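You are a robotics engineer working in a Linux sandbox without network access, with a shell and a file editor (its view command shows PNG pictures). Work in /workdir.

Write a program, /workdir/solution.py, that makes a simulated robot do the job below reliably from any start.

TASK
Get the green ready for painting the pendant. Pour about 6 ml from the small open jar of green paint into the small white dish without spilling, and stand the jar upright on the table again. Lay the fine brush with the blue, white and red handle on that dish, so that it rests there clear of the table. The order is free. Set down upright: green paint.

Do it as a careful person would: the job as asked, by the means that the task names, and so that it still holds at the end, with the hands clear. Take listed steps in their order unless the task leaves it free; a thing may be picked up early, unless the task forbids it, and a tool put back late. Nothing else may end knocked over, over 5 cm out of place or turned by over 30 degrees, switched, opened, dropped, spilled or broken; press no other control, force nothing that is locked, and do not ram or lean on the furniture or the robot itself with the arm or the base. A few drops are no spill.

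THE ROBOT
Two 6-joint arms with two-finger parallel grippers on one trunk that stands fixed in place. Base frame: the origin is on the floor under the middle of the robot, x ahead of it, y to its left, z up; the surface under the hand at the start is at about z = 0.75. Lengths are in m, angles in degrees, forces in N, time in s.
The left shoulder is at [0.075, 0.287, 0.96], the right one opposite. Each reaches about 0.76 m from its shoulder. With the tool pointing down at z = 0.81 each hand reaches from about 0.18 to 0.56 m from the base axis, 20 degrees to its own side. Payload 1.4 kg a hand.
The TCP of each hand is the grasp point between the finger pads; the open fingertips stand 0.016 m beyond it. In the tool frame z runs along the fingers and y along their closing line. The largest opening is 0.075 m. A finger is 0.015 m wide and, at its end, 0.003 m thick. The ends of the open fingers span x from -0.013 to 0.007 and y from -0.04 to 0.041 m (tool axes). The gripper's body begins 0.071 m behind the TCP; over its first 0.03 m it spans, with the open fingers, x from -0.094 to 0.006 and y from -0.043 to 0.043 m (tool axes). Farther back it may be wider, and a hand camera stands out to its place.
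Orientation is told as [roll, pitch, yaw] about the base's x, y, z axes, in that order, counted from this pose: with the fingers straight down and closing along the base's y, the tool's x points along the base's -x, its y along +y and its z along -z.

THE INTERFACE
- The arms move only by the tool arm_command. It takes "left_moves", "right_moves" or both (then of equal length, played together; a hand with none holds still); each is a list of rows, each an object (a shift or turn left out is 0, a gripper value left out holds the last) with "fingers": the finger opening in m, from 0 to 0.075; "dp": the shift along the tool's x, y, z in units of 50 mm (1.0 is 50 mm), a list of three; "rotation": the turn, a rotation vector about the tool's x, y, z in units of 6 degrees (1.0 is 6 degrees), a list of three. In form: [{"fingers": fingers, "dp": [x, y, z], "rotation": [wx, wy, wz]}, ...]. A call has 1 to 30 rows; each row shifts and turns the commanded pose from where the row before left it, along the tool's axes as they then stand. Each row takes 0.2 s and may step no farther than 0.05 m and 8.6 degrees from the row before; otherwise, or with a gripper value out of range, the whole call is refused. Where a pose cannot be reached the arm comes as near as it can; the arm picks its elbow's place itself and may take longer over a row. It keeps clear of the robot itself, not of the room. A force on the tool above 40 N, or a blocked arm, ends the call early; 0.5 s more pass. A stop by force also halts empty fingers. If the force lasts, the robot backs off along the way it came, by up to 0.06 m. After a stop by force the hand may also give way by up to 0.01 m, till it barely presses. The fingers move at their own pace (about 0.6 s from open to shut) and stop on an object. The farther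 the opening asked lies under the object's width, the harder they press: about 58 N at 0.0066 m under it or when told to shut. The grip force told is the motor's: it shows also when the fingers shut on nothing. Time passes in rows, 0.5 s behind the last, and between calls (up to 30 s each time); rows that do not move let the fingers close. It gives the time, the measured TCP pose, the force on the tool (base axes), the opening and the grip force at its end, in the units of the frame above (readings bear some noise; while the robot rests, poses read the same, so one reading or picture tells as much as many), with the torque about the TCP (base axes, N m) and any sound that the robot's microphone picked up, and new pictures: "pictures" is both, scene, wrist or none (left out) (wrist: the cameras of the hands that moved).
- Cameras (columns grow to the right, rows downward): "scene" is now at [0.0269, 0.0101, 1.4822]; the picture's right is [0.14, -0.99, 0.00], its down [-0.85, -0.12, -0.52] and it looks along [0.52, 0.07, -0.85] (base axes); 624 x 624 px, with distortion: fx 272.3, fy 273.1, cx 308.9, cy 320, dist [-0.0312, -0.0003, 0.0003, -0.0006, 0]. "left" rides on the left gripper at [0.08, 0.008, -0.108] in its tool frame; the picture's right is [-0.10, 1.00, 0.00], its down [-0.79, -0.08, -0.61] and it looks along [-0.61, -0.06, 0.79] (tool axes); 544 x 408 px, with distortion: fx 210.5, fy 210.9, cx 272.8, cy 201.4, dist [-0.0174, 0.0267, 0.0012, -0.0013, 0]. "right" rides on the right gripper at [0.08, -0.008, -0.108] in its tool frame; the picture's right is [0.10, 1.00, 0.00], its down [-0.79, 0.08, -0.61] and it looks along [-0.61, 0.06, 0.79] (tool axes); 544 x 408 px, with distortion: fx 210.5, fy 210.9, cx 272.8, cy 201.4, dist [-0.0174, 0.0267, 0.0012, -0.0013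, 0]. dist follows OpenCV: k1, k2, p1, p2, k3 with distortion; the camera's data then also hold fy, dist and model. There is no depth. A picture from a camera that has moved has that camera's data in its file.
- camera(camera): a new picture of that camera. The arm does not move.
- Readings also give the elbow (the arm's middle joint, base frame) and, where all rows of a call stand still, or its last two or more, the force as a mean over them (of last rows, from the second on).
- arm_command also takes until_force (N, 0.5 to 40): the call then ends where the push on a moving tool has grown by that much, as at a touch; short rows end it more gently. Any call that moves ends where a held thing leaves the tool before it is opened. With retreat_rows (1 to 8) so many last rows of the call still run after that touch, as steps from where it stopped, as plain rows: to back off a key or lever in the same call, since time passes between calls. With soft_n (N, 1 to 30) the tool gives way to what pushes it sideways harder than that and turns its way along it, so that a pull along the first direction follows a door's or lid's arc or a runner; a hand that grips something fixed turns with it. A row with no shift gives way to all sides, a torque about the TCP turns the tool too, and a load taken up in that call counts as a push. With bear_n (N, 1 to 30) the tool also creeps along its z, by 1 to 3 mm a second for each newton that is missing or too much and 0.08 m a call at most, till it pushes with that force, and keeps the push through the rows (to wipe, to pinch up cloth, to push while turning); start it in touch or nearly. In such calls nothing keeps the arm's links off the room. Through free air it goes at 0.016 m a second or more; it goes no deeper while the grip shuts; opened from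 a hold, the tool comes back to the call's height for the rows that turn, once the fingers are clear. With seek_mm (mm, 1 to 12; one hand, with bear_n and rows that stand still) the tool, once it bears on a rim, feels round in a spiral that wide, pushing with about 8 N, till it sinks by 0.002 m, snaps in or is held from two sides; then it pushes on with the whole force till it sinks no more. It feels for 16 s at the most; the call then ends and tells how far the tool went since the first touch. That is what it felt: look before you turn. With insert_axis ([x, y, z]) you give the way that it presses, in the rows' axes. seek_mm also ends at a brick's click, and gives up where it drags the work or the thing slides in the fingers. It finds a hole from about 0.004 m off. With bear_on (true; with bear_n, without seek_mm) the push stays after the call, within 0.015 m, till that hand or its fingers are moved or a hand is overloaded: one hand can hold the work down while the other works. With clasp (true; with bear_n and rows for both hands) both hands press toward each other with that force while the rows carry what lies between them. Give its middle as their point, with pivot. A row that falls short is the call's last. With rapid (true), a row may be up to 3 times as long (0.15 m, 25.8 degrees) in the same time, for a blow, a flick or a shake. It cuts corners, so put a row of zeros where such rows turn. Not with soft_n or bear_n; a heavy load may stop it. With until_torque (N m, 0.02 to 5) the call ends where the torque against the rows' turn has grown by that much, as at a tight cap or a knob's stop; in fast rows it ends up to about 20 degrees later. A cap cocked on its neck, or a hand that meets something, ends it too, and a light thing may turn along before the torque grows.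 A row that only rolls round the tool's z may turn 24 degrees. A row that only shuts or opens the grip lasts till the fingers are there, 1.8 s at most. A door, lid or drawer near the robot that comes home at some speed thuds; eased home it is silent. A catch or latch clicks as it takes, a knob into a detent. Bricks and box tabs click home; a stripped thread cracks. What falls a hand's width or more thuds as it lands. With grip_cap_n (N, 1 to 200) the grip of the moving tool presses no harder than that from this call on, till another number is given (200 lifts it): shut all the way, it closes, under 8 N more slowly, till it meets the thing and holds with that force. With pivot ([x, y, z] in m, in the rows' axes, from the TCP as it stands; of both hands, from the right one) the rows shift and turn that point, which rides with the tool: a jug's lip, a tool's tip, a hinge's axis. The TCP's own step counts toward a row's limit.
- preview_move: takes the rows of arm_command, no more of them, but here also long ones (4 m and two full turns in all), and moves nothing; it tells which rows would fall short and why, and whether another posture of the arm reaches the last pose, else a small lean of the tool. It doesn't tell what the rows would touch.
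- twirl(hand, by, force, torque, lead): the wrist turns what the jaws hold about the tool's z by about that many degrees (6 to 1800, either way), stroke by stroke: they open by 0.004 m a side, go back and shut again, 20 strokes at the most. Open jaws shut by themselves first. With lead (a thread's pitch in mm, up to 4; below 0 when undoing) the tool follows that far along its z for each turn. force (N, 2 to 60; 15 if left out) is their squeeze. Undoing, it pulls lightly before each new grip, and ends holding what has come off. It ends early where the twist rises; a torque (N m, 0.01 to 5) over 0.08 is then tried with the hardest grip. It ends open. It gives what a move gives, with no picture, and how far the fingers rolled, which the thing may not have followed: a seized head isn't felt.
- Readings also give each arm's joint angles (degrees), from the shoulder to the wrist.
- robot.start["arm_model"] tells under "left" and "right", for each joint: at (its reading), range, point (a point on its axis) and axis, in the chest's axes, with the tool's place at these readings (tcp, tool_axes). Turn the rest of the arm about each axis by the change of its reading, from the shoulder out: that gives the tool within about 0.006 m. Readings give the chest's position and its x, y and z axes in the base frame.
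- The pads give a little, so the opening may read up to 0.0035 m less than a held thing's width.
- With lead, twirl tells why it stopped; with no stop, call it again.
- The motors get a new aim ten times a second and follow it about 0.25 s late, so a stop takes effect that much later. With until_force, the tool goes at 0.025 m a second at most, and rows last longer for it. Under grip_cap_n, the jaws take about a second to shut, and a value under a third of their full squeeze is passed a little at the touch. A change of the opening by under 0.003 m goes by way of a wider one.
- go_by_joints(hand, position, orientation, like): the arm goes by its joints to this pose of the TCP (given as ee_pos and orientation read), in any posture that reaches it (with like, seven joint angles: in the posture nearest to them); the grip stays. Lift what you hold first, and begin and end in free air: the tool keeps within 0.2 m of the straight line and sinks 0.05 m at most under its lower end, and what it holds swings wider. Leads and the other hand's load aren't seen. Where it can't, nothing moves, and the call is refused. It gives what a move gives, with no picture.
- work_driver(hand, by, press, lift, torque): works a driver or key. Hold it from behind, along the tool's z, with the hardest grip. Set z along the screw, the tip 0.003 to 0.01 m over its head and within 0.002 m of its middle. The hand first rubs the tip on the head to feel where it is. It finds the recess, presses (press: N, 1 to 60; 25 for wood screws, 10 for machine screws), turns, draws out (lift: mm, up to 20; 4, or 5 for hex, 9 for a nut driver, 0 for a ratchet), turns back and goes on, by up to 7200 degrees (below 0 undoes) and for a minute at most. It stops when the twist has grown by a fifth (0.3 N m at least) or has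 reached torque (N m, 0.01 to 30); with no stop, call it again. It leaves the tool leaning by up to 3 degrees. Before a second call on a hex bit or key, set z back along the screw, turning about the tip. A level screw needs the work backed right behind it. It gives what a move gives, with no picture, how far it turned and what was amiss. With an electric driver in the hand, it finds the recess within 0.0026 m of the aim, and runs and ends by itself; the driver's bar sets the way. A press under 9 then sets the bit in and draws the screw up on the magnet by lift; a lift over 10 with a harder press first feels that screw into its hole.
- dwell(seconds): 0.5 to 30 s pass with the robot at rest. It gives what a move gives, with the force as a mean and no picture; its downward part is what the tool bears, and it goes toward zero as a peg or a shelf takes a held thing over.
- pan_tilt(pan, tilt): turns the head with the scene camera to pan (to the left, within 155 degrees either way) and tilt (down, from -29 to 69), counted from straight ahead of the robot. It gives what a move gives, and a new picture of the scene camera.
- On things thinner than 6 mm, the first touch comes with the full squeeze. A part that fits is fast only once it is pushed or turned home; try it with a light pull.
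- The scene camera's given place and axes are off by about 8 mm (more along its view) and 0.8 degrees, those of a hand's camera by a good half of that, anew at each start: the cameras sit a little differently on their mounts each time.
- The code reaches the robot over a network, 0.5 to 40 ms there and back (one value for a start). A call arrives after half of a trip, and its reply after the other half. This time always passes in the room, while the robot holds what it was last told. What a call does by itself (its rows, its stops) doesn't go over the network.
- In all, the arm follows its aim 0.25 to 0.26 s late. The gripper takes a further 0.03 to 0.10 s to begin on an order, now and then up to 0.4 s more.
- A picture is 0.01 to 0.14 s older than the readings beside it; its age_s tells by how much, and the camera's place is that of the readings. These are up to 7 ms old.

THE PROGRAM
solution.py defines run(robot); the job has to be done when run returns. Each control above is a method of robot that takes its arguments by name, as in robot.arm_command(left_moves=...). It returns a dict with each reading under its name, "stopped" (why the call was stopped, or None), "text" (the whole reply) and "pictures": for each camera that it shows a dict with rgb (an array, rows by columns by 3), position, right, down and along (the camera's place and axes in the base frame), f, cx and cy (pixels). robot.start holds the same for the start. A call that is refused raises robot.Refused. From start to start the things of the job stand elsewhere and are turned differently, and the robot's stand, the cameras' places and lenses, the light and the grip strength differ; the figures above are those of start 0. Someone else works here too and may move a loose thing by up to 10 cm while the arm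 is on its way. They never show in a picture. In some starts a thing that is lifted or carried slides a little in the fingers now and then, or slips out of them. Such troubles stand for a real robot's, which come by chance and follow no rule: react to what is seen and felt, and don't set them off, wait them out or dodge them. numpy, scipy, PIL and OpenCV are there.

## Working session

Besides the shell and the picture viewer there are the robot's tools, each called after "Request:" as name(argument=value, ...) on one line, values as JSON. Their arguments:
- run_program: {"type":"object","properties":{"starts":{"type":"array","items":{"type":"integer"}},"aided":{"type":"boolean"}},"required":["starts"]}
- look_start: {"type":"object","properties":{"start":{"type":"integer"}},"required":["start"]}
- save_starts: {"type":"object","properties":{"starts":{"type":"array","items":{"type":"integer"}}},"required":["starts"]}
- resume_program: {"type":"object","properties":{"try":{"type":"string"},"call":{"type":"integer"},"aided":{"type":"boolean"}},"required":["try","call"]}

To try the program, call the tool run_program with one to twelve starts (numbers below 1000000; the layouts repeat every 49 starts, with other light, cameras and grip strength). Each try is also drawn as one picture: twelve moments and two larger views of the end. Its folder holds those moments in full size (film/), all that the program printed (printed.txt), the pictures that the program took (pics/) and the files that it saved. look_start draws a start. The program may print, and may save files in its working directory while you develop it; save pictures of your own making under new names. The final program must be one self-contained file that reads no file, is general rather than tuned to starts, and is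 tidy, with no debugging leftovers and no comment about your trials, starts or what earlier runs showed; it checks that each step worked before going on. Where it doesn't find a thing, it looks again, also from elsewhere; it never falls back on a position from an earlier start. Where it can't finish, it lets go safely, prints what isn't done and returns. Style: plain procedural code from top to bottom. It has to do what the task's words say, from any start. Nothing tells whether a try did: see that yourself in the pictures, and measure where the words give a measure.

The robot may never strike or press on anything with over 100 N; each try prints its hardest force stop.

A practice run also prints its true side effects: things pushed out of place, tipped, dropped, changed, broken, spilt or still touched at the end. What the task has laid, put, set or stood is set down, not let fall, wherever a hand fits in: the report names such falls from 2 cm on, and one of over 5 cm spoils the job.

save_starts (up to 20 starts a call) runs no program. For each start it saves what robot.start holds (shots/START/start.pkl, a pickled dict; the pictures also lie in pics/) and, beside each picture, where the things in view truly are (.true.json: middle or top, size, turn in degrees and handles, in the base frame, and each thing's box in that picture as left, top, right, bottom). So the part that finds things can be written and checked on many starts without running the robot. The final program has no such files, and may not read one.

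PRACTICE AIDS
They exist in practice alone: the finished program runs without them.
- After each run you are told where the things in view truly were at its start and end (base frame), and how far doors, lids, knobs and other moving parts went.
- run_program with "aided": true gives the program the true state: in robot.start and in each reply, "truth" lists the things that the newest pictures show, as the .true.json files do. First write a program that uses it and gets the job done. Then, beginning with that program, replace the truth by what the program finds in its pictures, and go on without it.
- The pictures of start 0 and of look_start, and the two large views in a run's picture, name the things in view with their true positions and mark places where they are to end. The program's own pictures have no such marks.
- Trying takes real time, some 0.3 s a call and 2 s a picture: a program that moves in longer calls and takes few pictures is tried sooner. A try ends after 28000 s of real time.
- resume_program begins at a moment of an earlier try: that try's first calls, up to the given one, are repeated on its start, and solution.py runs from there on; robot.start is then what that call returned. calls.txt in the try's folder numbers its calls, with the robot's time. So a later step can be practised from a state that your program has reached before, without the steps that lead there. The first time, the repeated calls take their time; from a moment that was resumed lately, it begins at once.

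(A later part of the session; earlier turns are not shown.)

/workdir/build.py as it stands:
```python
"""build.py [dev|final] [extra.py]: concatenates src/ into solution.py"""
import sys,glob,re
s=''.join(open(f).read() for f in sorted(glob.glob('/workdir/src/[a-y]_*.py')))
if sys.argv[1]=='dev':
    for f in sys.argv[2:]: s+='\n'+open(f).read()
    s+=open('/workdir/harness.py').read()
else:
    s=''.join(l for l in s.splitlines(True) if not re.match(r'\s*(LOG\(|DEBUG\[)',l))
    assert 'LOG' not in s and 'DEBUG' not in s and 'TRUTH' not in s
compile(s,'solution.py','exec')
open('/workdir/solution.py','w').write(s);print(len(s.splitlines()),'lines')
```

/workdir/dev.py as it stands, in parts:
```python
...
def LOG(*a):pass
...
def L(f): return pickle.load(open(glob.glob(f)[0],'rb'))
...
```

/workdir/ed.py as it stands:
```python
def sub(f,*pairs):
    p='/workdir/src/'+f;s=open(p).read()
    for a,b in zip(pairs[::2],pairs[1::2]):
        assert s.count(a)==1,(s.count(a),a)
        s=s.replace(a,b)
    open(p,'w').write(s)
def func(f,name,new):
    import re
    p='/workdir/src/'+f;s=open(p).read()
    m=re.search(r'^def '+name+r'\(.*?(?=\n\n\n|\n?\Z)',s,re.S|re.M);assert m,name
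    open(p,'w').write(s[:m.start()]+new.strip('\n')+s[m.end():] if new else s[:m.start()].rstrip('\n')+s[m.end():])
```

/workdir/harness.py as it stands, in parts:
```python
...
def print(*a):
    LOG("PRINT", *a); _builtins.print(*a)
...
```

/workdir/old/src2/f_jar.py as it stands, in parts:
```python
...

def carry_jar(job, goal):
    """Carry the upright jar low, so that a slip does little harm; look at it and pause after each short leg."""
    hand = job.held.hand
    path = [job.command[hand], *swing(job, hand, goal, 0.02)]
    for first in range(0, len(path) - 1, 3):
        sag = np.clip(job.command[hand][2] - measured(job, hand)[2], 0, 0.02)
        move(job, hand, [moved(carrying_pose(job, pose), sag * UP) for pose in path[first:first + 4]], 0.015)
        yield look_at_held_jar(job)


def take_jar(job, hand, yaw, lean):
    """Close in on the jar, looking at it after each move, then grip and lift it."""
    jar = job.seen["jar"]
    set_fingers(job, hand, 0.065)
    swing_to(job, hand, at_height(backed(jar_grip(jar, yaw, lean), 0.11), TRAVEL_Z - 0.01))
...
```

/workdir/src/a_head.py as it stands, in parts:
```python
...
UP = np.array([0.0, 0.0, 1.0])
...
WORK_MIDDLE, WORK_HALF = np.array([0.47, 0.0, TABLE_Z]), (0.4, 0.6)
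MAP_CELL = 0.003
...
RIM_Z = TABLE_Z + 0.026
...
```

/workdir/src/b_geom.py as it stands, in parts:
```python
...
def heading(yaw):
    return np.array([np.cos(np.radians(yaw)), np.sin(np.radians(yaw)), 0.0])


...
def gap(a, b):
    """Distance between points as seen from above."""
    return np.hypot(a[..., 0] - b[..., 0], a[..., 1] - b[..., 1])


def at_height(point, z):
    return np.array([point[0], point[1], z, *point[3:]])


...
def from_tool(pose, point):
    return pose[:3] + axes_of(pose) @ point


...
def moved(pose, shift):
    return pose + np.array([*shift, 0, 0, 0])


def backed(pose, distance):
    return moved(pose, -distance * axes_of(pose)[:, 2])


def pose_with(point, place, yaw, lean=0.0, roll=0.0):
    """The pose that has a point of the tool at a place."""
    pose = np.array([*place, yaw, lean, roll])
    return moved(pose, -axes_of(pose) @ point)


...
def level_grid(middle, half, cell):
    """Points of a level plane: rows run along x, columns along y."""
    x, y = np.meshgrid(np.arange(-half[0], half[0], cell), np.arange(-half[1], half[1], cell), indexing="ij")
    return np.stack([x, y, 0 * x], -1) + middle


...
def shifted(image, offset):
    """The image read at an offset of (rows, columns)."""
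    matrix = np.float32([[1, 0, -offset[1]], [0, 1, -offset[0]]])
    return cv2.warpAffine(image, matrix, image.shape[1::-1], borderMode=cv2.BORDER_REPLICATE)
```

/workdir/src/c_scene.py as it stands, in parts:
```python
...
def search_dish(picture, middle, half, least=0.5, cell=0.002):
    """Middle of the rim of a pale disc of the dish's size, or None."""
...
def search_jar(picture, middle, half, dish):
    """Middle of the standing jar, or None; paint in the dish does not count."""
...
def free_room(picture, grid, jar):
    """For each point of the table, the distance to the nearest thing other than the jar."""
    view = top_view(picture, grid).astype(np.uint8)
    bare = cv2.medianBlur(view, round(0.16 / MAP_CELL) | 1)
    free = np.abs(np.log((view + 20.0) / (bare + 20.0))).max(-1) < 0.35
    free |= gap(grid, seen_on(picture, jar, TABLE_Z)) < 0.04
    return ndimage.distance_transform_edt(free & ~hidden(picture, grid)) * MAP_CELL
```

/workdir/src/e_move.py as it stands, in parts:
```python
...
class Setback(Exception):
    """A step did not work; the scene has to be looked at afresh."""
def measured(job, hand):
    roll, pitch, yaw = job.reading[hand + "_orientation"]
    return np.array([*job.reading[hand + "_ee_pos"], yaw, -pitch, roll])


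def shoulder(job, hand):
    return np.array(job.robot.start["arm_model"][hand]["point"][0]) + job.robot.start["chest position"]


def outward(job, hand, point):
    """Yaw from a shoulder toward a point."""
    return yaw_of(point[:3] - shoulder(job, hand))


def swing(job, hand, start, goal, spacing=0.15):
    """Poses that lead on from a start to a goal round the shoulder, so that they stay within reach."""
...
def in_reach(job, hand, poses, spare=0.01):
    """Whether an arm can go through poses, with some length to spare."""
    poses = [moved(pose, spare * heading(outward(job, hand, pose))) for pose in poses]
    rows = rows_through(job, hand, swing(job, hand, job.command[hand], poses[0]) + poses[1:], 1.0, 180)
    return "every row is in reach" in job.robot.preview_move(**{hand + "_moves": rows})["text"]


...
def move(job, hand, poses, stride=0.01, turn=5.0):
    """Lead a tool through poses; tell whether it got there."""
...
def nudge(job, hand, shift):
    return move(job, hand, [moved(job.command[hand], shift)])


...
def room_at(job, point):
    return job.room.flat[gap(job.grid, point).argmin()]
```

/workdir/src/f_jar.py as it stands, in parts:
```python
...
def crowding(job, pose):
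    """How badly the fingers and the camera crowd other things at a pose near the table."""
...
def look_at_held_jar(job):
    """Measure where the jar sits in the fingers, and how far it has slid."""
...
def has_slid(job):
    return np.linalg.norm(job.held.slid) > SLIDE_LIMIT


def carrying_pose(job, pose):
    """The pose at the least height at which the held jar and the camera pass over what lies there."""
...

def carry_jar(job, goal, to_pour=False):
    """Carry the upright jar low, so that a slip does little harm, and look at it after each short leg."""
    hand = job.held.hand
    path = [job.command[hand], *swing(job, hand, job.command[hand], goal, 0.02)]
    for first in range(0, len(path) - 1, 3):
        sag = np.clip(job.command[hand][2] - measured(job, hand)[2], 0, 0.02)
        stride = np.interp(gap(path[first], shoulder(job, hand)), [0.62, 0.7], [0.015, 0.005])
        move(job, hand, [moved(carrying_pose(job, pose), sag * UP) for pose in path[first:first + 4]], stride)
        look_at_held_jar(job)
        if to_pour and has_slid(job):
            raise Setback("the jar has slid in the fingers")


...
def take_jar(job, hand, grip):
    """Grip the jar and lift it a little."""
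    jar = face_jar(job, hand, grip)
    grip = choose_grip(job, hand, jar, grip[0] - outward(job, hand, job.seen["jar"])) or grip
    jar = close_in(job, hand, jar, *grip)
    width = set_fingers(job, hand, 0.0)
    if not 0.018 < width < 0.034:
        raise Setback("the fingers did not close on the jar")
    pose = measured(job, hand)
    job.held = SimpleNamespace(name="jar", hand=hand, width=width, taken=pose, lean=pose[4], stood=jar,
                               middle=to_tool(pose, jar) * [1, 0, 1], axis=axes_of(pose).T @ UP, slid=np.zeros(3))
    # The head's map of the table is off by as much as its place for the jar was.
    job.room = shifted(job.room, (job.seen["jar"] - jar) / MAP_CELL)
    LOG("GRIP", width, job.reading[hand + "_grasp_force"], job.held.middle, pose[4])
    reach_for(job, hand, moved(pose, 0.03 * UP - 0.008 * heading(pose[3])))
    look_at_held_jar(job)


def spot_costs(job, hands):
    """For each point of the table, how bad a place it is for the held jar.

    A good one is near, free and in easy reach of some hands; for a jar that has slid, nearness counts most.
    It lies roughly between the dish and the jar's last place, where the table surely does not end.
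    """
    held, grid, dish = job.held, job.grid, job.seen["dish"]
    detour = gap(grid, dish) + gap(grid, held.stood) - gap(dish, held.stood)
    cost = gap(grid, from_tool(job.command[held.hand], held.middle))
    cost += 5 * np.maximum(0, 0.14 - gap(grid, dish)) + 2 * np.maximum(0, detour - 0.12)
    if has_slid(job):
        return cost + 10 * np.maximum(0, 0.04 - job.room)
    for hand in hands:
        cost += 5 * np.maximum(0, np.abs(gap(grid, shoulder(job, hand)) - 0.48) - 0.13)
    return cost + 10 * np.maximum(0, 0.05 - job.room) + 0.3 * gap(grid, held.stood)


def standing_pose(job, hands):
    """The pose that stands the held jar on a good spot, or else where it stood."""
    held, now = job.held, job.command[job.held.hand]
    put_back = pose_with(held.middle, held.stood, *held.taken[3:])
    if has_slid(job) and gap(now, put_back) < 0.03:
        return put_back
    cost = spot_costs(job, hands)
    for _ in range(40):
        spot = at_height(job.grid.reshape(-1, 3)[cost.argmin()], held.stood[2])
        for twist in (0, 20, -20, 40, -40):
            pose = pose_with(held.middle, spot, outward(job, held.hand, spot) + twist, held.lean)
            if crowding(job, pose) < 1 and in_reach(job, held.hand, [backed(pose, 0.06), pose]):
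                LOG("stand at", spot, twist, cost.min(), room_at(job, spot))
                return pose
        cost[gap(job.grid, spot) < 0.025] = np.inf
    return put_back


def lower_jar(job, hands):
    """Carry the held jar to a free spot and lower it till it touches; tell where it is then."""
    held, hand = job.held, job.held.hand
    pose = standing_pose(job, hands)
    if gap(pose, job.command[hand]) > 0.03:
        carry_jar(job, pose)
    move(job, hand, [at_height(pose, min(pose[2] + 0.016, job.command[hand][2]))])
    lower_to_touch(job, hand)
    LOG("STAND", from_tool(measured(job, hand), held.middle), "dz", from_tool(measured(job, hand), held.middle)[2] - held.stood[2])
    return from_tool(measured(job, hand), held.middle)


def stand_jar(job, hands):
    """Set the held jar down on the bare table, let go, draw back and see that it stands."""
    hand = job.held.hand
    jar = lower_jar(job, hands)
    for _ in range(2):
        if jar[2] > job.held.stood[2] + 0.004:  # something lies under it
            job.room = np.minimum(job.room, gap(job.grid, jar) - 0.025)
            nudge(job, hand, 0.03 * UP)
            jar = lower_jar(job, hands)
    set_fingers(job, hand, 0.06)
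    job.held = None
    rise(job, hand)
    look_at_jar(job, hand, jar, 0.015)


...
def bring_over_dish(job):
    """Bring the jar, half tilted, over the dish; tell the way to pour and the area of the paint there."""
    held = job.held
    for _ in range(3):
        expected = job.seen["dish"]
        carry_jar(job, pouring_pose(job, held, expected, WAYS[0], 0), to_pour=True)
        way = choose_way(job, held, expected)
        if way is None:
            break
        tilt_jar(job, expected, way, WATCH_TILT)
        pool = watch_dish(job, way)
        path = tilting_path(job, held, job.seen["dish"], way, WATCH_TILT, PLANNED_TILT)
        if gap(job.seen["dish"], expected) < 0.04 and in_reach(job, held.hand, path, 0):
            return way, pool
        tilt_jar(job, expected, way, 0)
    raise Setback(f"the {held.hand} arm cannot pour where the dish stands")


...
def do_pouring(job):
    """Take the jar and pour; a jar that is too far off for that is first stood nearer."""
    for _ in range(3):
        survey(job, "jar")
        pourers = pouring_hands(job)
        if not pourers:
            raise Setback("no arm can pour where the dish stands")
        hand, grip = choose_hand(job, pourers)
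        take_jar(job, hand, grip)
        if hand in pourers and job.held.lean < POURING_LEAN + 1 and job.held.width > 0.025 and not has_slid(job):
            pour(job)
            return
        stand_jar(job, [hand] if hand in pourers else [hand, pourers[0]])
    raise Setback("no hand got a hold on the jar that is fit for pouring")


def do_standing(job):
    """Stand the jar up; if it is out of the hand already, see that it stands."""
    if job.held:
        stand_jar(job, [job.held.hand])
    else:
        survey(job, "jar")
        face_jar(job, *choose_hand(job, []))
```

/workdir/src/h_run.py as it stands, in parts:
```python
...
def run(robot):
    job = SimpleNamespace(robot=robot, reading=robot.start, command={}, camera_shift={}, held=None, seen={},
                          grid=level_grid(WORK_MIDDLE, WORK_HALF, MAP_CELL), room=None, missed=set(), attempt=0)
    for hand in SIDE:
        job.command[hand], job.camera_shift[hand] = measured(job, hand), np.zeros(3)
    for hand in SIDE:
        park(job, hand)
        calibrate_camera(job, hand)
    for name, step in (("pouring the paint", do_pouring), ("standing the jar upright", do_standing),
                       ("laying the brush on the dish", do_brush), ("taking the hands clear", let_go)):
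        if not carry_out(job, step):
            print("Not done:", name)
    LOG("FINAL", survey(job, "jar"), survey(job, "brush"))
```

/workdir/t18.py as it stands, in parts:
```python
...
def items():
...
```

View /workdir/pics/m.png

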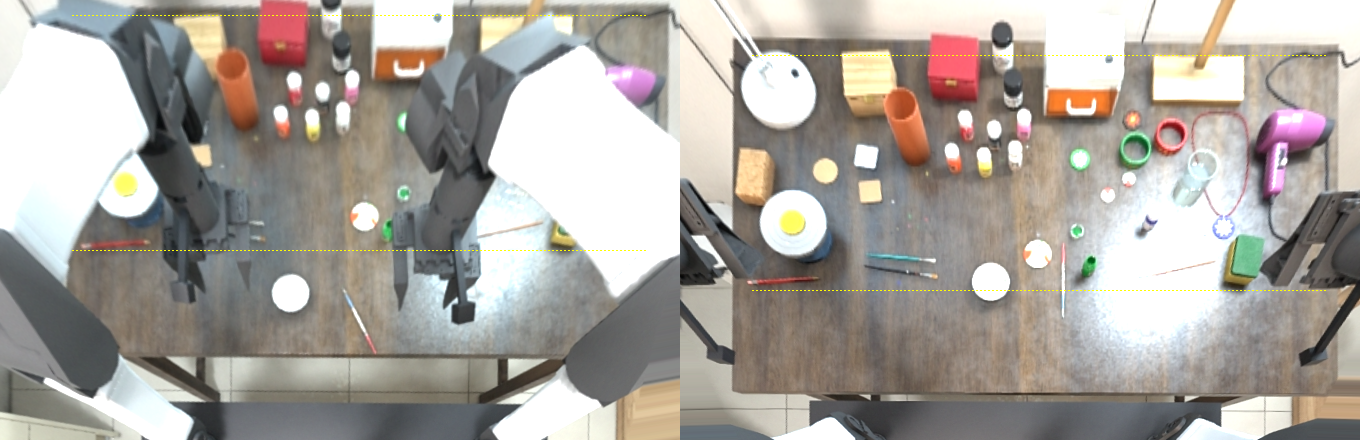

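```bash
cd /workdir && cp -r src old/src5
cat > e1.py <<'E'
from ed import *
func('f_jar.py','carry_jar','''
def carry_jar(job, goal):
    """Carry the upright jar low, so that a slip does little harm, and look at it after each short leg."""
    hand, had_slid = job.held.hand, has_slid(job)
    path = [job.command[hand], *swing(job, hand, job.command[hand], goal, 0.02)]
    for first in range(0, len(path) - 1, 3):
        sag = np.clip(job.command[hand][2] - measured(job, hand)[2], 0, 0.02)
        stride = np.interp(max(gap(pose, shoulder(job, hand)) for pose in path[first:first + 4]),
                           [0.62, 0.7], [0.015, 0.005])
        move(job, hand, [moved(carrying_pose(job, pose), sag * UP) for pose in path[first:first + 4]], stride)
        look_at_held_jar(job)
        if has_slid(job) and not had_slid:
            raise Setback("the jar has slid in the fingers")
''')
sub('f_jar.py','WAYS[0], 0), to_pour=True)','WAYS[0], 0))',
'''    # The head's map''','''    if job.home is None:
        job.home = jar
    # The head's map''',
'''    for _ in range(2):
        if jar[2] > job.held.stood[2] + 0.004:  # something lies under it
            job.room = np.minimum(job.room, gap(job.grid, jar) - 0.025)
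            nudge(job, hand, 0.03 * UP)
            jar = lower_jar(job, hands)
''','''    if jar[2] > job.held.stood[2] + 0.004:  # something lies under it
        job.room = np.minimum(job.room, gap(job.grid, jar) - 0.025)
        nudge(job, hand, 0.03 * UP)
        jar = lower_jar(job, takers)
''',
'def stand_jar(job, hands):\n    """Set the held jar down on the bare table, let go, draw back and see that it stands."""',
'def stand_jar(job, takers=()):\n    """Set the held jar down on the bare table, let go, draw back and see that it stands.\n\n    The takers are the hands that are to pick it up again.\n    """',
'''    jar = lower_jar(job, hands)
    if''','''    jar = lower_jar(job, takers)
    if''',
'def lower_jar(job, hands):','def lower_jar(job, takers):',
'pose = standing_pose(job, hands)','pose = standing_pose(job, takers)',
'stand_jar(job, [hand] if hand in pourers else [hand, pourers[0]])','stand_jar(job, [hand if hand in pourers else pourers[0]])',
'stand_jar(job, [job.held.hand])','stand_jar(job)')
func('f_jar.py','spot_costs','''
def spot_costs(job, goal, hands):
    """For each point of the table, how bad a place it is for the jar.

    A good one is near a goal, free and in easy reach of some hands. It lies roughly between
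    the dish and the jar's first place, where the table surely does not end.
    """
    grid, dish = job.grid, job.seen["dish"]
    detour = gap(grid, dish) + gap(grid, job.home) - gap(dish, job.home)
    cost = gap(grid, goal) + 2 * np.maximum(0, detour - 0.12) + 5 * np.maximum(0, 0.14 - gap(grid, dish))
    if has_slid(job):
        return cost + 10 * np.maximum(0, 0.04 - job.room)
    for hand in hands:
        cost += 5 * np.maximum(0, np.abs(gap(grid, shoulder(job, hand)) - 0.48) - 0.13)
    return cost + 10 * np.maximum(0, 0.05 - job.room) + W * np.maximum(0, goal[0] - grid[..., 0])
''')
func('f_jar.py','standing_pose','''
def standing_pose(job, takers):
    """The pose that stands the held jar at or near its first place; a jar that has slid goes no farther."""
    held = job.held
    goal = from_tool(job.command[held.hand], held.middle) if has_slid(job) else job.home
    put_back = pose_with(held.middle, held.stood, *held.taken[3:])
    if gap(held.stood, goal) < 0.03 and room_at(job, held.stood) >= 0 and (has_slid(job) or not takers):
        return put_back
    cost = spot_costs(job, goal, {held.hand, *takers})
    for _ in range(40):
        spot = at_height(job.grid.reshape(-1, 3)[cost.argmin()], held.stood[2])
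        for twist in (0, 20, -20, 40, -40):
            pose = pose_with(held.middle, spot, outward(job, held.hand, spot) + twist, held.lean)
            if crowding(job, pose) < 1 and in_reach(job, held.hand, [backed(pose, 0.06), pose]):
                LOG("stand at", spot, twist, cost.min(), room_at(job, spot))
                return pose
        cost[gap(job.grid, spot) < 0.025] = np.inf
    return put_back
''')
sub('h_run.py','stand_jar(job, [job.held.hand])','stand_jar(job)',
'''held=None, seen={},
                          grid=level_grid(WORK_MIDDLE, WORK_HALF, MAP_CELL), room=None, missed''','''held=None, seen={}, home=None,
                          grid=level_grid(WORK_MIDDLE, WORK_HALF, MAP_CELL), room=None, missed''')
E
python e1.py
grep -h "^grip\|^way\|^GRIP" runs/0[2-4]*/log.txt /dev/null -H | awk -F'[/: ]' '{print $2,$4,$5}' | awk '{split($1,a,"start"); l=a[2]%49; if($2=="grip")h=$3; if($2=="GRIP") s[l" "$1]=s[l" "$1] substr(h,1,1)} END{for(k in s){split(k,b," "); t[b[1]]=t[b[1]]" "s[k]}; for(l in t) print l":"t[l]}' | sort -n | paste - - - - - - 
cat > t27.py <<'E'
exec(open('/workdir/dev.py').read())
import os
grid=level_grid(WORK_MIDDLE,WORK_HALF,MAP_CELL)
if not os.path.exists('/tmp/lay.pkl'):
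  D={}
  for f in sorted(glob.glob('runs/0[2-4]*/c005_scene.pkl'))[::-1]+['shots/%d/start.pkl'%s for s in range(39,49)]:
    s=int(re.search(r'(?:start|shots/)(\d+)',f)[1])%49
    if s in D: continue
    P=L(f)['pictures']['scene'];S=L(f'shots/{s}/start.pkl');S.pop('pictures')
    dish=search_dish(P,at_height(WORK_MIDDLE,RIM_Z),WORK_HALF);jar=search_jar(P,WORK_MIDDLE,WORK_HALF,dish)
    T={t['name']:t for t in json.load(open(f'shots/{s}/pics/000_scene.true.json'))['things']}
    n,o={42:(heading(-45),0.42),48:(heading(45),0.42)}.get(s) or (heading(0),T['work table']['top'][0]-0.295)
    J=np.array(T['green paint jar']['centre'])
    D[s]=S,dish,J,shifted(free_room(P,grid,jar),(jar-J)/MAP_CELL),n,o
  pickle.dump(D,open('/tmp/lay.pkl','wb'))
for s,(S,dish,jar,room,n,o) in sorted(L('/tmp/lay.pkl').items()):
    out=[]
    for W in (0,1,2):
        job=SimpleNamespace(robot=SimpleNamespace(start=S),grid=grid,room=room,seen={'dish':dish},home=jar,held=SimpleNamespace(slid=np.zeros(3)))
        p=grid.reshape(-1,3)[spot_costs(job,jar,['left']).argmin()]
        out.append('e%3d d%2d r%2d'%((p@n-o)*100,gap(p,jar)*100,room_at(job,p)*1000))
    print('%2d R%.2f e%2d'%(s,gap(jar,shoulder(job,'left')),(jar@n-o)*100),'|'.join(out))
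E
python t27.py | paste - -
```

```text
0: l	1: rl rl	2: l l	3: rl rl l l ll	4: l l	5: r r
6: l l	7: l l	8: rr rr ll ll	9: r r	10: l	11: l l
12: l l	13: l	14: l l l	15: l l	16: l l	17: l l
18: l	19: l l	20: l	21: rl rl rl rl	22: l l	23: l l
24: l l	25: l l	26: l l	27: l rl l rl r	28: l l ll	29: r r
30: r r	31: r rl	32: r	33: l l	34: l l	35: ll l
36: l l	37: l ll l	38: r r	39: rl	42: r r	48: llr l l
 0 R0.65 e 4 e -3 d 7 r50|e -3 d 7 r50|e -3 d 7 r50	 1 R0.73 e21 e 14 d14 r51|e 14 d14 r51|e 15 d16 r79
 2 R0.57 e 1 e  3 d 2 r50|e  3 d 2 r50|e  3 d 2 r50	 3 R0.69 e24 e 18 d 7 r52|e 18 d 7 r52|e 18 d 7 r52
 4 R0.60 e15 e 18 d 3 r49|e 18 d 3 r49|e 18 d 3 r49	 5 R0.63 e20 e 18 d 1 r68|e 19 d 2 r78|e 19 d 3 r84
 6 R0.60 e21 e 21 d 0 r84|e 21 d 0 r84|e 21 d 0 r84	 7 R0.68 e 4 e  2 d 8 r51|e  3 d 8 r51|e  3 d 8 r51
 8 R0.72 e24 e 15 d11 r50|e 15 d11 r50|e 17 d12 r75	 9 R0.71 e25 e 17 d10 r53|e 19 d11 r76|e 20 d13 r83
10 R0.61 e13 e 13 d 0 r55|e 13 d 0 r59|e 13 d 0 r59	11 R0.54 e 2 e  4 d 2 r50|e  4 d 2 r50|e  4 d 2 r50
12 R0.54 e15 e 15 d 1 r50|e 15 d 1 r50|e 15 d 1 r50	13 R0.51 e 2 e  2 d 2 r50|e  2 d 2 r50|e  2 d 2 r50
14 R0.52 e 0 e  1 d 1 r50|e  1 d 1 r50|e  1 d 1 r50	15 R0.57 e17 e 17 d 0 r79|e 17 d 0 r79|e 17 d 0 r79
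16 R0.68 e20 e 16 d 7 r51|e 16 d 7 r55|e 16 d 8 r64	17 R0.63 e21 e 19 d 2 r60|e 19 d 2 r72|e 20 d 2 r78
18 R0.59 e 3 e  5 d 2 r50|e  5 d 2 r50|e  5 d 2 r50	19 R0.63 e23 e 20 d 2 r84|e 21 d 2 r73|e 21 d 2 r68
20 R0.64 e21 e 18 d 3 r60|e 19 d 3 r63|e 20 d 5 r75	21 R0.71 e18 e  7 d11 r52|e 16 d18 r54|e 16 d18 r54
22 R0.62 e 4 e -1 d 6 r51|e  6 d 7 r50|e  6 d 7 r50	23 R0.58 e 2 e  3 d 2 r50|e  3 d 2 r50|e  3 d 2 r50
24 R0.55 e 4 e  6 d 2 r50|e  6 d 2 r50|e  6 d 2 r50	25 R0.62 e20 e 19 d 1 r76|e 19 d 1 r79|e 20 d 2 r85
26 R0.68 e20 e 14 d 7 r55|e 15 d 7 r62|e 16 d 9 r92	27 R0.67 e22 e 18 d 7 r50|e 18 d 7 r50|e 20 d 9 r83
28 R0.67 e20 e 17 d 7 r50|e 18 d 7 r54|e 19 d 8 r69	29 R0.74 e 9 e  0 d12 r87|e  2 d13 r53|e  3 d13 r49
30 R0.73 e19 e 14 d16 r51|e 14 d16 r51|e 14 d16 r51	31 R0.71 e15 e  7 d10 r50|e  7 d10 r50|e 17 d20 r49
32 R0.59 e15 e 15 d 0 r70|e 15 d 0 r70|e 15 d 0 r70	33 R0.59 e11 e 11 d 0 r51|e 11 d 0 r51|e 11 d 0 r51
34 R0.61 e15 e 16 d 1 r50|e 16 d 1 r50|e 16 d 1 r50	35 R0.62 e 2 e -2 d 6 r50|e -2 d 6 r50|e  2 d14 r50
36 R0.67 e24 e 19 d 5 r83|e 20 d 6 r99|e 20 d 7 r88	37 R0.56 e13 e 15 d 2 r50|e 15 d 2 r50|e 15 d 2 r50
38 R0.71 e22 e 15 d10 r50|e 18 d12 r73|e 22 d17 r75	39 R0.73 e19 e  6 d13 r50|e  6 d13 r50|e  6 d13 r50
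40 R0.64 e22 e 20 d 2 r50|e 21 d 3 r60|e 22 d 5 r84	41 R0.75 e11 e -1 d15 r51|e 13 d25 r51|e 13 d25 r51
42 R0.72 e 6 e -2 d11 r50|e -1 d11 r66|e -1 d11 r66	43 R0.67 e21 e 16 d 6 r50|e 16 d 6 r52|e 19 d10 r83
44 R0.56 e 0 e  2 d 2 r50|e  2 d 2 r50|e  2 d 2 r50	45 R0.54 e 1 e  3 d 2 r50|e  3 d 2 r50|e  3 d 2 r50
46 R0.68 e 3 e -1 d 6 r71|e  0 d 8 r51|e  3 d12 r57	47 R0.70 e25 e 16 d 9 r52|e 18 d10 r61|e 19 d10 r51
48 R0.58 e16 e 18 d 2 r52|e 18 d 2 r52|e 18 d 2 r52	
```

```bash
cd /workdir && cat > e1.py <<'E'
from ed import *
sub('f_jar.py','W * np.maximum(0, goal[0]','np.maximum(0, goal[0]','held.stood) >= 0 and','held.stood) > 0 and',
'''    A good one is near a goal, free and in easy reach of some hands. It lies roughly between
    the dish and the jar's first place, where the table surely does not end.''','''    A good one is free, in easy reach of some hands, and beside a goal rather than before it. It lies
    roughly between the dish and the jar's first place, where the table surely does not end.''')
E
python e1.py; python build.py dev
```

```text
1244 lines
```

Request:
run_program(starts=[49,105,65,174,78,95,140,84,168,146], aided=true)

```text
start 49: the program ran to its end; ended at 178 s after 178 calls; force stops 0; side effects: none; picture: runs/046_start49/film.png
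truly, at the start (base frame, m): green paint jar middle [0.511, -0.175, 0.768], turned 130.0 degrees; mixing dish middle [0.468, 0.062, 0.763], turned -158.0 degrees; work table top [0.765, -0.05, 0.75], turned -90.0 degrees; fine paint brush middle [0.482, -0.114, 0.753], turned 180.0 degrees; wooden liner brush middle [0.515, -0.395, 0.753], turned 103.0 degrees; sponge middle [0.53, -0.55, 0.766]; half-painted pendant middle [0.55, -0.052, 0.751], turned -90.0 degrees; flat paint brush middle [0.505, 0.285, 0.754], turned -98.0 degrees; cotton bud middle [0.585, -0.41, 0.752], turned 70.0 degrees; resin brush middle [0.538, 0.285, 0.753], turned -94.0 degrees; cotton bud middle [0.608, -0.435, 0.752], turned 81.0 degrees; necklace middle [0.622, -0.512, 0.752], turned -90.0 degrees; blue paint jar lid middle [0.625, -0.325, 0.785], turned -80.0 degrees
truly, at the end (base frame, m): green paint jar middle [0.517, -0.177, 0.768], turned 130.0 degrees; mixing dish middle [0.467, 0.062, 0.763], turned -161.0 degrees; work table top [0.765, -0.05, 0.75], turned -90.0 degrees; fine paint brush middle [0.463, 0.075, 0.778], turned 145.0 degrees; wooden liner brush middle [0.515, -0.395, 0.753], turned 103.0 degrees; sponge middle [0.53, -0.55, 0.766]; yellow pendant middle [0.58, 0.51, 0.805], turned -90.0 degrees; pencil middle [0.48, 0.57, 0.754], turned -86.0 degrees; banding wheel middle [0.58, 0.51, 0.798], turned to -0.0 degrees (shut 0.0, open 360.0); flat paint brush middle [0.505, 0.285, 0.754], turned -98.0 degrees; cotton bud middle [0.585, -0.41, 0.752], turned 70.0 degrees; banding wheel base middle [0.58, 0.51, 0.768], turned -90.0 degrees; resin brush middle [0.538, 0.285, 0.753], turned -94.0 degrees; cotton bud middle [0.608, -0.435, 0.752], turned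 81.0 degrees; blue paint jar lid middle [0.625, -0.325, 0.785], turned -80.0 degrees; necklace middle [0.622, -0.512, 0.752], turned -90.0 degrees
truly, parts that move: banding wheel turns from 0 (shut) to 360 (open) degrees: -0 at the start, -0 to -0 on the way, -0 at the end

start 105: the program ran to its end; ended at 311 s after 388 calls; force stops 0; side effects: none; picture: runs/046_start105/film.png
truly, at the start (base frame, m): green paint jar middle [0.518, -0.204, 0.768], turned 60.0 degrees; mixing dish middle [0.542, 0.057, 0.763], turned 160.0 degrees; work table top [0.765, -0.05, 0.75], turned -90.0 degrees; fine paint brush middle [0.336, -0.146, 0.753], turned 173.0 degrees; wooden liner brush middle [0.515, -0.395, 0.753], turned 103.0 degrees; half-painted pendant middle [0.55, -0.052, 0.751], turned -90.0 degrees; green paint jar lid middle [0.602, -0.147, 0.755], turned -90.0 degrees; blue paint jar lid middle [0.625, -0.325, 0.785], turned -80.0 degrees; blue paint jar middle [0.625, -0.325, 0.768], turned -80.0 degrees; cotton bud middle [0.585, -0.41, 0.752], turned 70.0 degrees; flat paint brush middle [0.505, 0.285, 0.754], turned -98.0 degrees; cotton bud middle [0.608, -0.435, 0.752], turned 81.0 degrees; red and white earring middle [0.697, -0.224, 0.751], turned 122.0 degrees; resin brush middle [0.538, 0.285, 0.753], turned -94.0 degrees
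truly, at the end (base frame, m): green paint jar middle [0.468, -0.159, 0.768], turned 66.0 degrees; mixing dish middle [0.54, 0.056, 0.763], turned 152.0 degrees; work table top [0.765, -0.05, 0.75], turned -90.0 degrees; fine paint brush middle [0.536, 0.061, 0.778], turned 139.0 degrees; wooden liner brush middle [0.515, -0.395, 0.753], turned 103.0 degrees; sponge middle [0.53, -0.55, 0.766]; pencil middle [0.48, 0.57, 0.754], turned -86.0 degrees; yellow pendant middle [0.58, 0.51, 0.805], turned -90.0 degrees; banding wheel middle [0.58, 0.51, 0.798], turned to -0.0 degrees (shut 0.0, open 360.0); flat paint brush middle [0.505, 0.285, 0.754], turned -98.0 degrees; cotton bud middle [0.585, -0.41, 0.752], turned 70.0 degrees; banding wheel base middle [0.58, 0.51, 0.768], turned -90.0 degrees; resin brush middle [0.538, 0.285, 0.753], turned -94.0 degrees; cotton bud middle [0.608, -0.435, 0.752], turned 81.0 degrees; blue paint jar lid middle [0.625, -0.325, 0.785], turned -80.0 degrees; necklace middle [0.622, -0.512, 0.752], turned -90.0 degrees
truly, parts that move: banding wheel turns from 0 (shut) to 360 (open) degrees: -0 at the start, -0 to -0 on the way, -0 at the end
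Setback: the brush is not where it was expected

start 65: the program ran to its end; ended at 190 s after 184 calls; force stops 0; side effects: none; picture: runs/046_start65/film.png
truly, at the start (base frame, m): green paint jar middle [0.679, 0.03, 0.768], turned -176.0 degrees; mixing dish middle [0.299, 0.076, 0.763], turned -99.0 degrees; work table top [0.765, 0.05, 0.75], turned -90.0 degrees; fine paint brush middle [0.374, -0.081, 0.753], turned -127.0 degrees; flat paint brush middle [0.505, 0.385, 0.754], turned -98.0 degrees; half-painted pendant middle [0.55, 0.048, 0.751], turned -90.0 degrees; resin brush middle [0.538, 0.385, 0.753], turned -94.0 degrees; wooden liner brush middle [0.515, -0.295, 0.753], turned 103.0 degrees; green paint jar lid middle [0.602, -0.047, 0.755], turned -90.0 degrees
truly, at the end (base frame, m): green paint jar middle [0.685, 0.021, 0.768], turned -176.0 degrees; mixing dish middle [0.299, 0.076, 0.763], turned -101.0 degrees; work table top [0.765, 0.05, 0.75], turned -90.0 degrees; fine paint brush middle [0.304, 0.077, 0.778], turned -63.0 degrees; flat paint brush middle [0.505, 0.385, 0.754], turned -98.0 degrees; sponge middle [0.53, -0.45, 0.766]; resin brush middle [0.538, 0.385, 0.753], turned -94.0 degrees; wooden liner brush middle [0.515, -0.295, 0.753], turned 103.0 degrees; yellow pendant middle [0.58, 0.61, 0.805], turned -90.0 degrees; banding wheel middle [0.58, 0.61, 0.798], turned to -0.0 degrees (shut 0.0, open 360.0); pencil middle [0.48, 0.67, 0.754], turned -86.0 degrees; banding wheel base middle [0.58, 0.61, 0.768], turned -90.0 degrees; cotton bud middle [0.585, -0.31, 0.752], turned 70.0 degrees; necklace middle [0.622, -0.412, 0.752], turned -90.0 degrees; cotton bud middle [0.608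, -0.335, 0.752], turned 81.0 degrees; blue paint jar lid middle [0.625, -0.225, 0.785], turned -80.0 degrees
truly, parts that move: banding wheel turns from 0 (shut) to 360 (open) degrees: -0 at the start, -0 to -0 on the way, -0 at the end

start 174: the program ran to its end; ended at 219 s after 291 calls; force stops 0; side effects: none; picture: runs/046_start174/film.png
truly, at the start (base frame, m): green paint jar middle [0.64, -0.035, 0.768], turned -36.0 degrees; mixing dish middle [0.253, 0.115, 0.763], turned 134.0 degrees; work table top [0.715, 0.05, 0.75], turned -90.0 degrees; fine paint brush middle [0.252, -0.117, 0.753], turned 42.0 degrees; sponge middle [0.48, -0.45, 0.766]; wooden liner brush middle [0.465, -0.295, 0.753], turned 103.0 degrees; cotton bud middle [0.535, -0.31, 0.752], turned 70.0 degrees; half-painted pendant middle [0.5, 0.049, 0.751], turned -90.0 degrees; necklace middle [0.572, -0.412, 0.752], turned -90.0 degrees; cotton bud middle [0.558, -0.335, 0.752], turned 81.0 degrees; flat paint brush middle [0.455, 0.385, 0.754], turned -98.0 degrees; resin brush middle [0.488, 0.385, 0.753], turned -94.0 degrees; blue paint jar lid middle [0.575, -0.225, 0.785], turned -80.0 degrees; blue paint jar middle [0.575, -0.225, 0.768], turned -80.0 degrees; water glass middle [0.65, -0.315, 0.787], turned -90.0 degrees; green paint jar lid middle [0.552, -0.047, 0.755], turned -90.0 degrees
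truly, at the end (base frame, m): green paint jar middle [0.623, 0.058, 0.768], turned 2.0 degrees; mixing dish middle [0.253, 0.115, 0.763], turned 134.0 degrees; work table top [0.715, 0.05, 0.75], turned -90.0 degrees; fine paint brush middle [0.255, 0.119, 0.778], turned -23.0 degrees; sponge middle [0.48, -0.45, 0.766]; flat paint brush middle [0.455, 0.385, 0.754], turned -98.0 degrees; resin brush middle [0.488, 0.385, 0.753], turned -94.0 degrees; wooden liner brush middle [0.465, -0.295, 0.753], turned 103.0 degrees; yellow pendant middle [0.53, 0.61, 0.805], turned -90.0 degrees; banding wheel middle [0.53, 0.61, 0.798], turned to -0.0 degrees (shut 0.0, open 360.0); necklace middle [0.572, -0.412, 0.752], turned -90.0 degrees; cotton bud middle [0.535, -0.31, 0.752], turned 70.0 degrees; cotton bud middle [0.558, -0.335, 0.752], turned 81.0 degrees; banding wheel base middle [0.53, 0.61, 0.768], turned -90.0 degrees; pencil middle [0.43, 0.67, 0.754], turned -86.0 degrees; blue paint jar lid middle [0.575, -0.225, 0.785], turned -80.0 degrees
truly, parts that move: banding wheel turns from 0 (shut) to 360 (open) degrees: -0 at the start, -0 to -0 on the way, -0 at the end

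start 78: the program ran to its end; ended at 186 s after 190 calls; force stops 0; side effects: none; picture: runs/046_start78/film.png
truly, at the start (base frame, m): green paint jar middle [0.563, -0.241, 0.768], turned -22.0 degrees; mixing dish middle [0.48, 0.071, 0.763], turned 158.0 degrees; work table top [0.765, -0.05, 0.75], turned -90.0 degrees; fine paint brush middle [0.321, -0.148, 0.753], turned -115.0 degrees; flat paint brush middle [0.505, 0.285, 0.754], turned -98.0 degrees; resin brush middle [0.538, 0.285, 0.753], turned -94.0 degrees; half-painted pendant middle [0.55, -0.052, 0.751], turned -90.0 degrees; wooden liner brush middle [0.515, -0.395, 0.753], turned 103.0 degrees; sponge middle [0.53, -0.55, 0.766]; cotton bud middle [0.585, -0.41, 0.752], turned 70.0 degrees
truly, at the end (base frame, m): green paint jar middle [0.57, -0.237, 0.768], turned -21.0 degrees; mixing dish middle [0.477, 0.071, 0.763], turned 149.0 degrees; work table top [0.765, -0.05, 0.75], turned -90.0 degrees; fine paint brush middle [0.487, 0.068, 0.778], turned -55.0 degrees; pencil middle [0.48, 0.57, 0.754], turned -86.0 degrees; yellow pendant middle [0.58, 0.51, 0.805], turned -90.0 degrees; wooden liner brush middle [0.515, -0.395, 0.753], turned 103.0 degrees; banding wheel middle [0.58, 0.51, 0.798], turned to -0.0 degrees (shut 0.0, open 360.0); sponge middle [0.53, -0.55, 0.766]; flat paint brush middle [0.505, 0.285, 0.754], turned -98.0 degrees; banding wheel base middle [0.58, 0.51, 0.768], turned -90.0 degrees; resin brush middle [0.538, 0.285, 0.753], turned -94.0 degrees; cotton bud middle [0.585, -0.41, 0.752], turned 70.0 degrees; cotton bud middle [0.608, -0.435, 0.752], turned 81.0 degrees; blue paint jar lid middle [0.625, -0.325, 0.785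], turned -80.0 degrees; necklace middle [0.622, -0.512, 0.752], turned -90.0 degrees
truly, parts that move: banding wheel turns from 0 (shut) to 360 (open) degrees: -0 at the start, -0 to -0 on the way, -0 at the end

start 95: the program ran to its end; ended at 184 s after 195 calls; force stops 0; side effects: none; picture: runs/046_start95/film.png
truly, at the start (base frame, m): green paint jar middle [0.602, -0.109, 0.768], turned -145.0 degrees; mixing dish middle [0.447, 0.128, 0.763], turned -161.0 degrees; work table top [0.865, -0.05, 0.75], turned -90.0 degrees; fine paint brush middle [0.395, -0.038, 0.753], turned 27.0 degrees; flat paint brush middle [0.605, 0.285, 0.754], turned -98.0 degrees; wooden liner brush middle [0.615, -0.395, 0.753], turned 103.0 degrees; sponge middle [0.63, -0.55, 0.766]; resin brush middle [0.638, 0.285, 0.753], turned -94.0 degrees
truly, at the end (base frame, m): green paint jar middle [0.605, -0.111, 0.768], turned -145.0 degrees; mixing dish middle [0.447, 0.128, 0.763], turned -161.0 degrees; work table top [0.865, -0.05, 0.75], turned -90.0 degrees; fine paint brush middle [0.45, 0.124, 0.778], turned 37.0 degrees; pencil middle [0.58, 0.57, 0.754], turned -86.0 degrees; wooden liner brush middle [0.615, -0.395, 0.753], turned 103.0 degrees; sponge middle [0.63, -0.55, 0.766]; flat paint brush middle [0.605, 0.285, 0.754], turned -98.0 degrees; yellow pendant middle [0.68, 0.51, 0.805], turned -90.0 degrees; banding wheel middle [0.68, 0.51, 0.798], turned to -0.0 degrees (shut 0.0, open 360.0); resin brush middle [0.638, 0.285, 0.753], turned -94.0 degrees; banding wheel base middle [0.68, 0.51, 0.768], turned -90.0 degrees; cotton bud middle [0.685, -0.41, 0.752], turned 70.0 degrees
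truly, parts that move: banding wheel turns from 0 (shut) to 360 (open) degrees: -0 at the start, -0 to -0 on the way, -0 at the end

start 140: the program ran to its end; ended at 240 s after 242 calls; force stops 0; side effects: none; picture: runs/046_start140/film.png
truly, at the start (base frame, m): green paint jar middle [0.313, -0.371, 0.768], turned 81.0 degrees; mixing dish middle [0.225, -0.134, 0.763], turned -159.0 degrees; work table top [0.541, -0.47, 0.75], turned -135.0 degrees; fine paint brush middle [0.204, -0.344, 0.753], turned 46.0 degrees; green paint jar lid middle [0.357, -0.424, 0.755], turned -135.0 degrees; half-painted pendant middle [0.388, -0.319, 0.751], turned -135.0 degrees; blue paint jar lid middle [0.247, -0.566, 0.785], turned -125.0 degrees; blue paint jar middle [0.247, -0.566, 0.768], turned -125.0 degrees; red and white earring middle [0.37, -0.545, 0.751], turned 77.0 degrees; wooden liner brush middle [0.12, -0.537, 0.753], turned 58.0 degrees; red and green earring middle [0.362, -0.611, 0.751], turned -115.0 degrees; white paint jar lid middle [0.585, -0.436, 0.785], turned -143.0 degrees; flat paint brush middle [0.594, -0.049, 0.754], turned -143.0 degrees; cotton bud middle [0.159, -0.598, 0.752], turned 25.0 degrees; daisy pendant middle [0.481, -0.559, 0.751], turned -160.0 degrees; white paint jar middle [0.585, -0.436, 0.768], turned -143.0 degrees
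truly, at the end (base frame, m): green paint jar middle [0.316, -0.374, 0.768], turned 83.0 degrees; mixing dish middle [0.225, -0.134, 0.763], turned -159.0 degrees; work table top [0.541, -0.47, 0.75], turned -135.0 degrees; fine paint brush middle [0.229, -0.133, 0.778], turned 53.0 degrees; green paint jar lid middle [0.357, -0.424, 0.755], turned -135.0 degrees; blue paint jar lid middle [0.247, -0.566, 0.785], turned -125.0 degrees; half-painted pendant middle [0.388, -0.319, 0.751], turned -135.0 degrees; red and white earring middle [0.37, -0.545, 0.751], turned 77.0 degrees; blue paint jar middle [0.247, -0.566, 0.768], turned -125.0 degrees; red and green earring middle [0.362, -0.611, 0.751], turned -115.0 degrees; daisy pendant middle [0.481, -0.559, 0.751], turned -160.0 degrees; white paint jar lid middle [0.585, -0.436, 0.785], turned -143.0 degrees; white paint jar middle [0.585, -0.436, 0.768], turned -143.0 degrees; wooden bangle middle [0.397, -0.663, 0.758], turned -135.0 degrees; yellow paint jar lid middle [0.624, -0.373, 0.785], turned -113.0 degrees; water glass middle [0.237, -0.682, 0.787], turned -135.0 degrees
Setback: the brush is not where it was expected

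start 84: the program ran to its end; ended at 177 s after 183 calls; force stops 0; side effects: none; picture: runs/046_start84/film.png
truly, at the start (base frame, m): green paint jar middle [0.547, -0.083, 0.768], turned 78.0 degrees; mixing dish middle [0.41, 0.106, 0.763], turned -169.0 degrees; work table top [0.815, 0.0, 0.75], turned -90.0 degrees; fine paint brush middle [0.313, -0.084, 0.753], turned -67.0 degrees; sponge middle [0.58, -0.5, 0.766]; wooden liner brush middle [0.565, -0.345, 0.753], turned 103.0 degrees; cotton bud middle [0.635, -0.36, 0.752], turned 70.0 degrees
truly, at the end (base frame, m): green paint jar middle [0.556, -0.089, 0.768], turned 77.0 degrees; mixing dish middle [0.41, 0.106, 0.763], turned -169.0 degrees; work table top [0.815, 0.0, 0.75], turned -90.0 degrees; fine paint brush middle [0.411, 0.104, 0.778], turned -31.0 degrees; flat paint brush middle [0.555, 0.335, 0.754], turned -98.0 degrees; sponge middle [0.58, -0.5, 0.766]; wooden liner brush middle [0.565, -0.345, 0.753], turned 103.0 degrees; resin brush middle [0.588, 0.335, 0.753], turned -94.0 degrees; pencil middle [0.53, 0.62, 0.754], turned -86.0 degrees; yellow pendant middle [0.63, 0.56, 0.805], turned -90.0 degrees; banding wheel middle [0.63, 0.56, 0.798], turned to -0.0 degrees (shut 0.0, open 360.0); cotton bud middle [0.635, -0.36, 0.752], turned 70.0 degrees; banding wheel base middle [0.63, 0.56, 0.768], turned -90.0 degrees; cotton bud middle [0.658, -0.385, 0.752], turned 81.0 degrees; necklace middle [0.672, -0.462, 0.752], turned -90.0 degrees; blue paint jar lid middle [0.675, -0.275, 0.785], turned -80.0 degrees
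truly, parts that move: banding wheel turns from 0 (shut) to 360 (open) degrees: -0 at the start, -0 to -0 on the way, -0 at the end

start 168: the program ran to its end; ended at 306 s after 410 calls; force stops 0; side effects: none; picture: runs/046_start168/film.png
truly, at the start (base frame, m): green paint jar middle [0.654, -0.093, 0.768], turned 28.0 degrees; mixing dish middle [0.39, 0.247, 0.763], turned 88.0 degrees; work table top [0.765, 0.05, 0.75], turned -90.0 degrees; fine paint brush middle [0.312, -0.143, 0.753], turned -38.0 degrees; sponge middle [0.53, -0.45, 0.766]; wooden liner brush middle [0.515, -0.295, 0.753], turned 103.0 degrees; half-painted pendant middle [0.55, 0.049, 0.751], turned -90.0 degrees; cotton bud middle [0.585, -0.31, 0.752], turned 70.0 degrees; flat paint brush middle [0.505, 0.385, 0.754], turned -98.0 degrees; cotton bud middle [0.608, -0.335, 0.752], turned 81.0 degrees; necklace middle [0.622, -0.412, 0.752], turned -90.0 degrees; resin brush middle [0.538, 0.385, 0.753], turned -94.0 degrees; blue paint jar lid middle [0.625, -0.225, 0.785], turned -80.0 degrees; blue paint jar middle [0.625, -0.225, 0.768], turned -80.0 degrees; green paint jar lid middle [0.602, -0.047, 0.755], turned -90.0 degrees
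truly, at the end (base frame, m): green paint jar middle [0.64, 0.087, 0.768], turned 50.0 degrees; mixing dish middle [0.389, 0.246, 0.763], turned 83.0 degrees; work table top [0.765, 0.05, 0.75], turned -90.0 degrees; fine paint brush middle [0.384, 0.249, 0.778], turned -21.0 degrees; sponge middle [0.53, -0.45, 0.766]; flat paint brush middle [0.505, 0.385, 0.754], turned -98.0 degrees; wooden liner brush middle [0.515, -0.295, 0.753], turned 103.0 degrees; resin brush middle [0.538, 0.385, 0.753], turned -94.0 degrees; yellow pendant middle [0.58, 0.61, 0.805], turned -90.0 degrees; cotton bud middle [0.585, -0.31, 0.752], turned 70.0 degrees; banding wheel middle [0.58, 0.61, 0.798], turned to -0.0 degrees (shut 0.0, open 360.0); necklace middle [0.622, -0.412, 0.752], turned -90.0 degrees; cotton bud middle [0.608, -0.335, 0.752], turned 81.0 degrees; pencil middle [0.48, 0.67, 0.754], turned -86.0 degrees; banding wheel base middle [0.58, 0.61, 0.768], turned -90.0 degrees; blue paint jar lid middle [0.625, -0.225, 0.785], turned -80.0 degrees
truly, parts that move: banding wheel turns from 0 (shut) to 360 (open) degrees: -0 at the start, -0 to -0 on the way, -0 at the end
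Setback: the brush is not where it was expected
Setback: the dish is not where it was expected

start 146: the program ran to its end; ended at 185 s after 169 calls; force stops 0; side effects: none; picture: runs/046_start146/film.png
truly, at the start (base frame, m): green paint jar middle [0.63, 0.192, 0.768], turned -102.0 degrees; mixing dish middle [0.371, -0.014, 0.763], turned -67.0 degrees; work table top [0.718, 0.293, 0.75], turned -45.0 degrees; fine paint brush middle [0.506, -0.188, 0.753], turned -28.0 degrees; flat paint brush middle [0.297, 0.346, 0.754], turned -53.0 degrees; resin brush middle [0.32, 0.37, 0.753], turned -49.0 degrees; half-painted pendant middle [0.567, 0.141, 0.751], turned -45.0 degrees; green paint jar lid middle [0.671, 0.11, 0.755], turned -45.0 degrees; yellow paint jar lid middle [0.62, 0.377, 0.785], turned -23.0 degrees; orange paint jar lid middle [0.573, 0.436, 0.785], turned -79.0 degrees
truly, at the end (base frame, m): green paint jar middle [0.639, 0.185, 0.768], turned -103.0 degrees; mixing dish middle [0.371, -0.014, 0.763], turned -67.0 degrees; work table top [0.718, 0.293, 0.75], turned -45.0 degrees; fine paint brush middle [0.374, -0.012, 0.778], turned 10.0 degrees; resin brush middle [0.32, 0.37, 0.753], turned -49.0 degrees; flat paint brush middle [0.297, 0.346, 0.754], turned -53.0 degrees; yellow pendant middle [0.191, 0.559, 0.805], turned -45.0 degrees; square pendant blank middle [0.382, 0.537, 0.752], turned -39.0 degrees; banding wheel middle [0.191, 0.559, 0.798], turned to -0.0 degrees (shut 0.0, open 360.0); brush pot middle [0.53, 0.53, 0.797], turned -45.0 degrees; banding wheel base middle [0.191, 0.559, 0.768], turned -45.0 degrees; square pendant blank middle [0.435, 0.605, 0.752], turned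 -54.0 degrees; orange paint jar lid middle [0.573, 0.436, 0.785], turned -79.0 degrees; round pendant blank middle [0.339, 0.651, 0.751], turned -30.0 degrees; orange paint jar middle [0.573, 0.436, 0.768], turned -79.0 degrees; yellow paint jar lid middle [0.62, 0.377, 0.785], turned -23.0 degrees
truly, parts that move: banding wheel turns from 0 (shut) to 360 (open) degrees: -0 at the start, -0 to -0 on the way, -0 at the end
```

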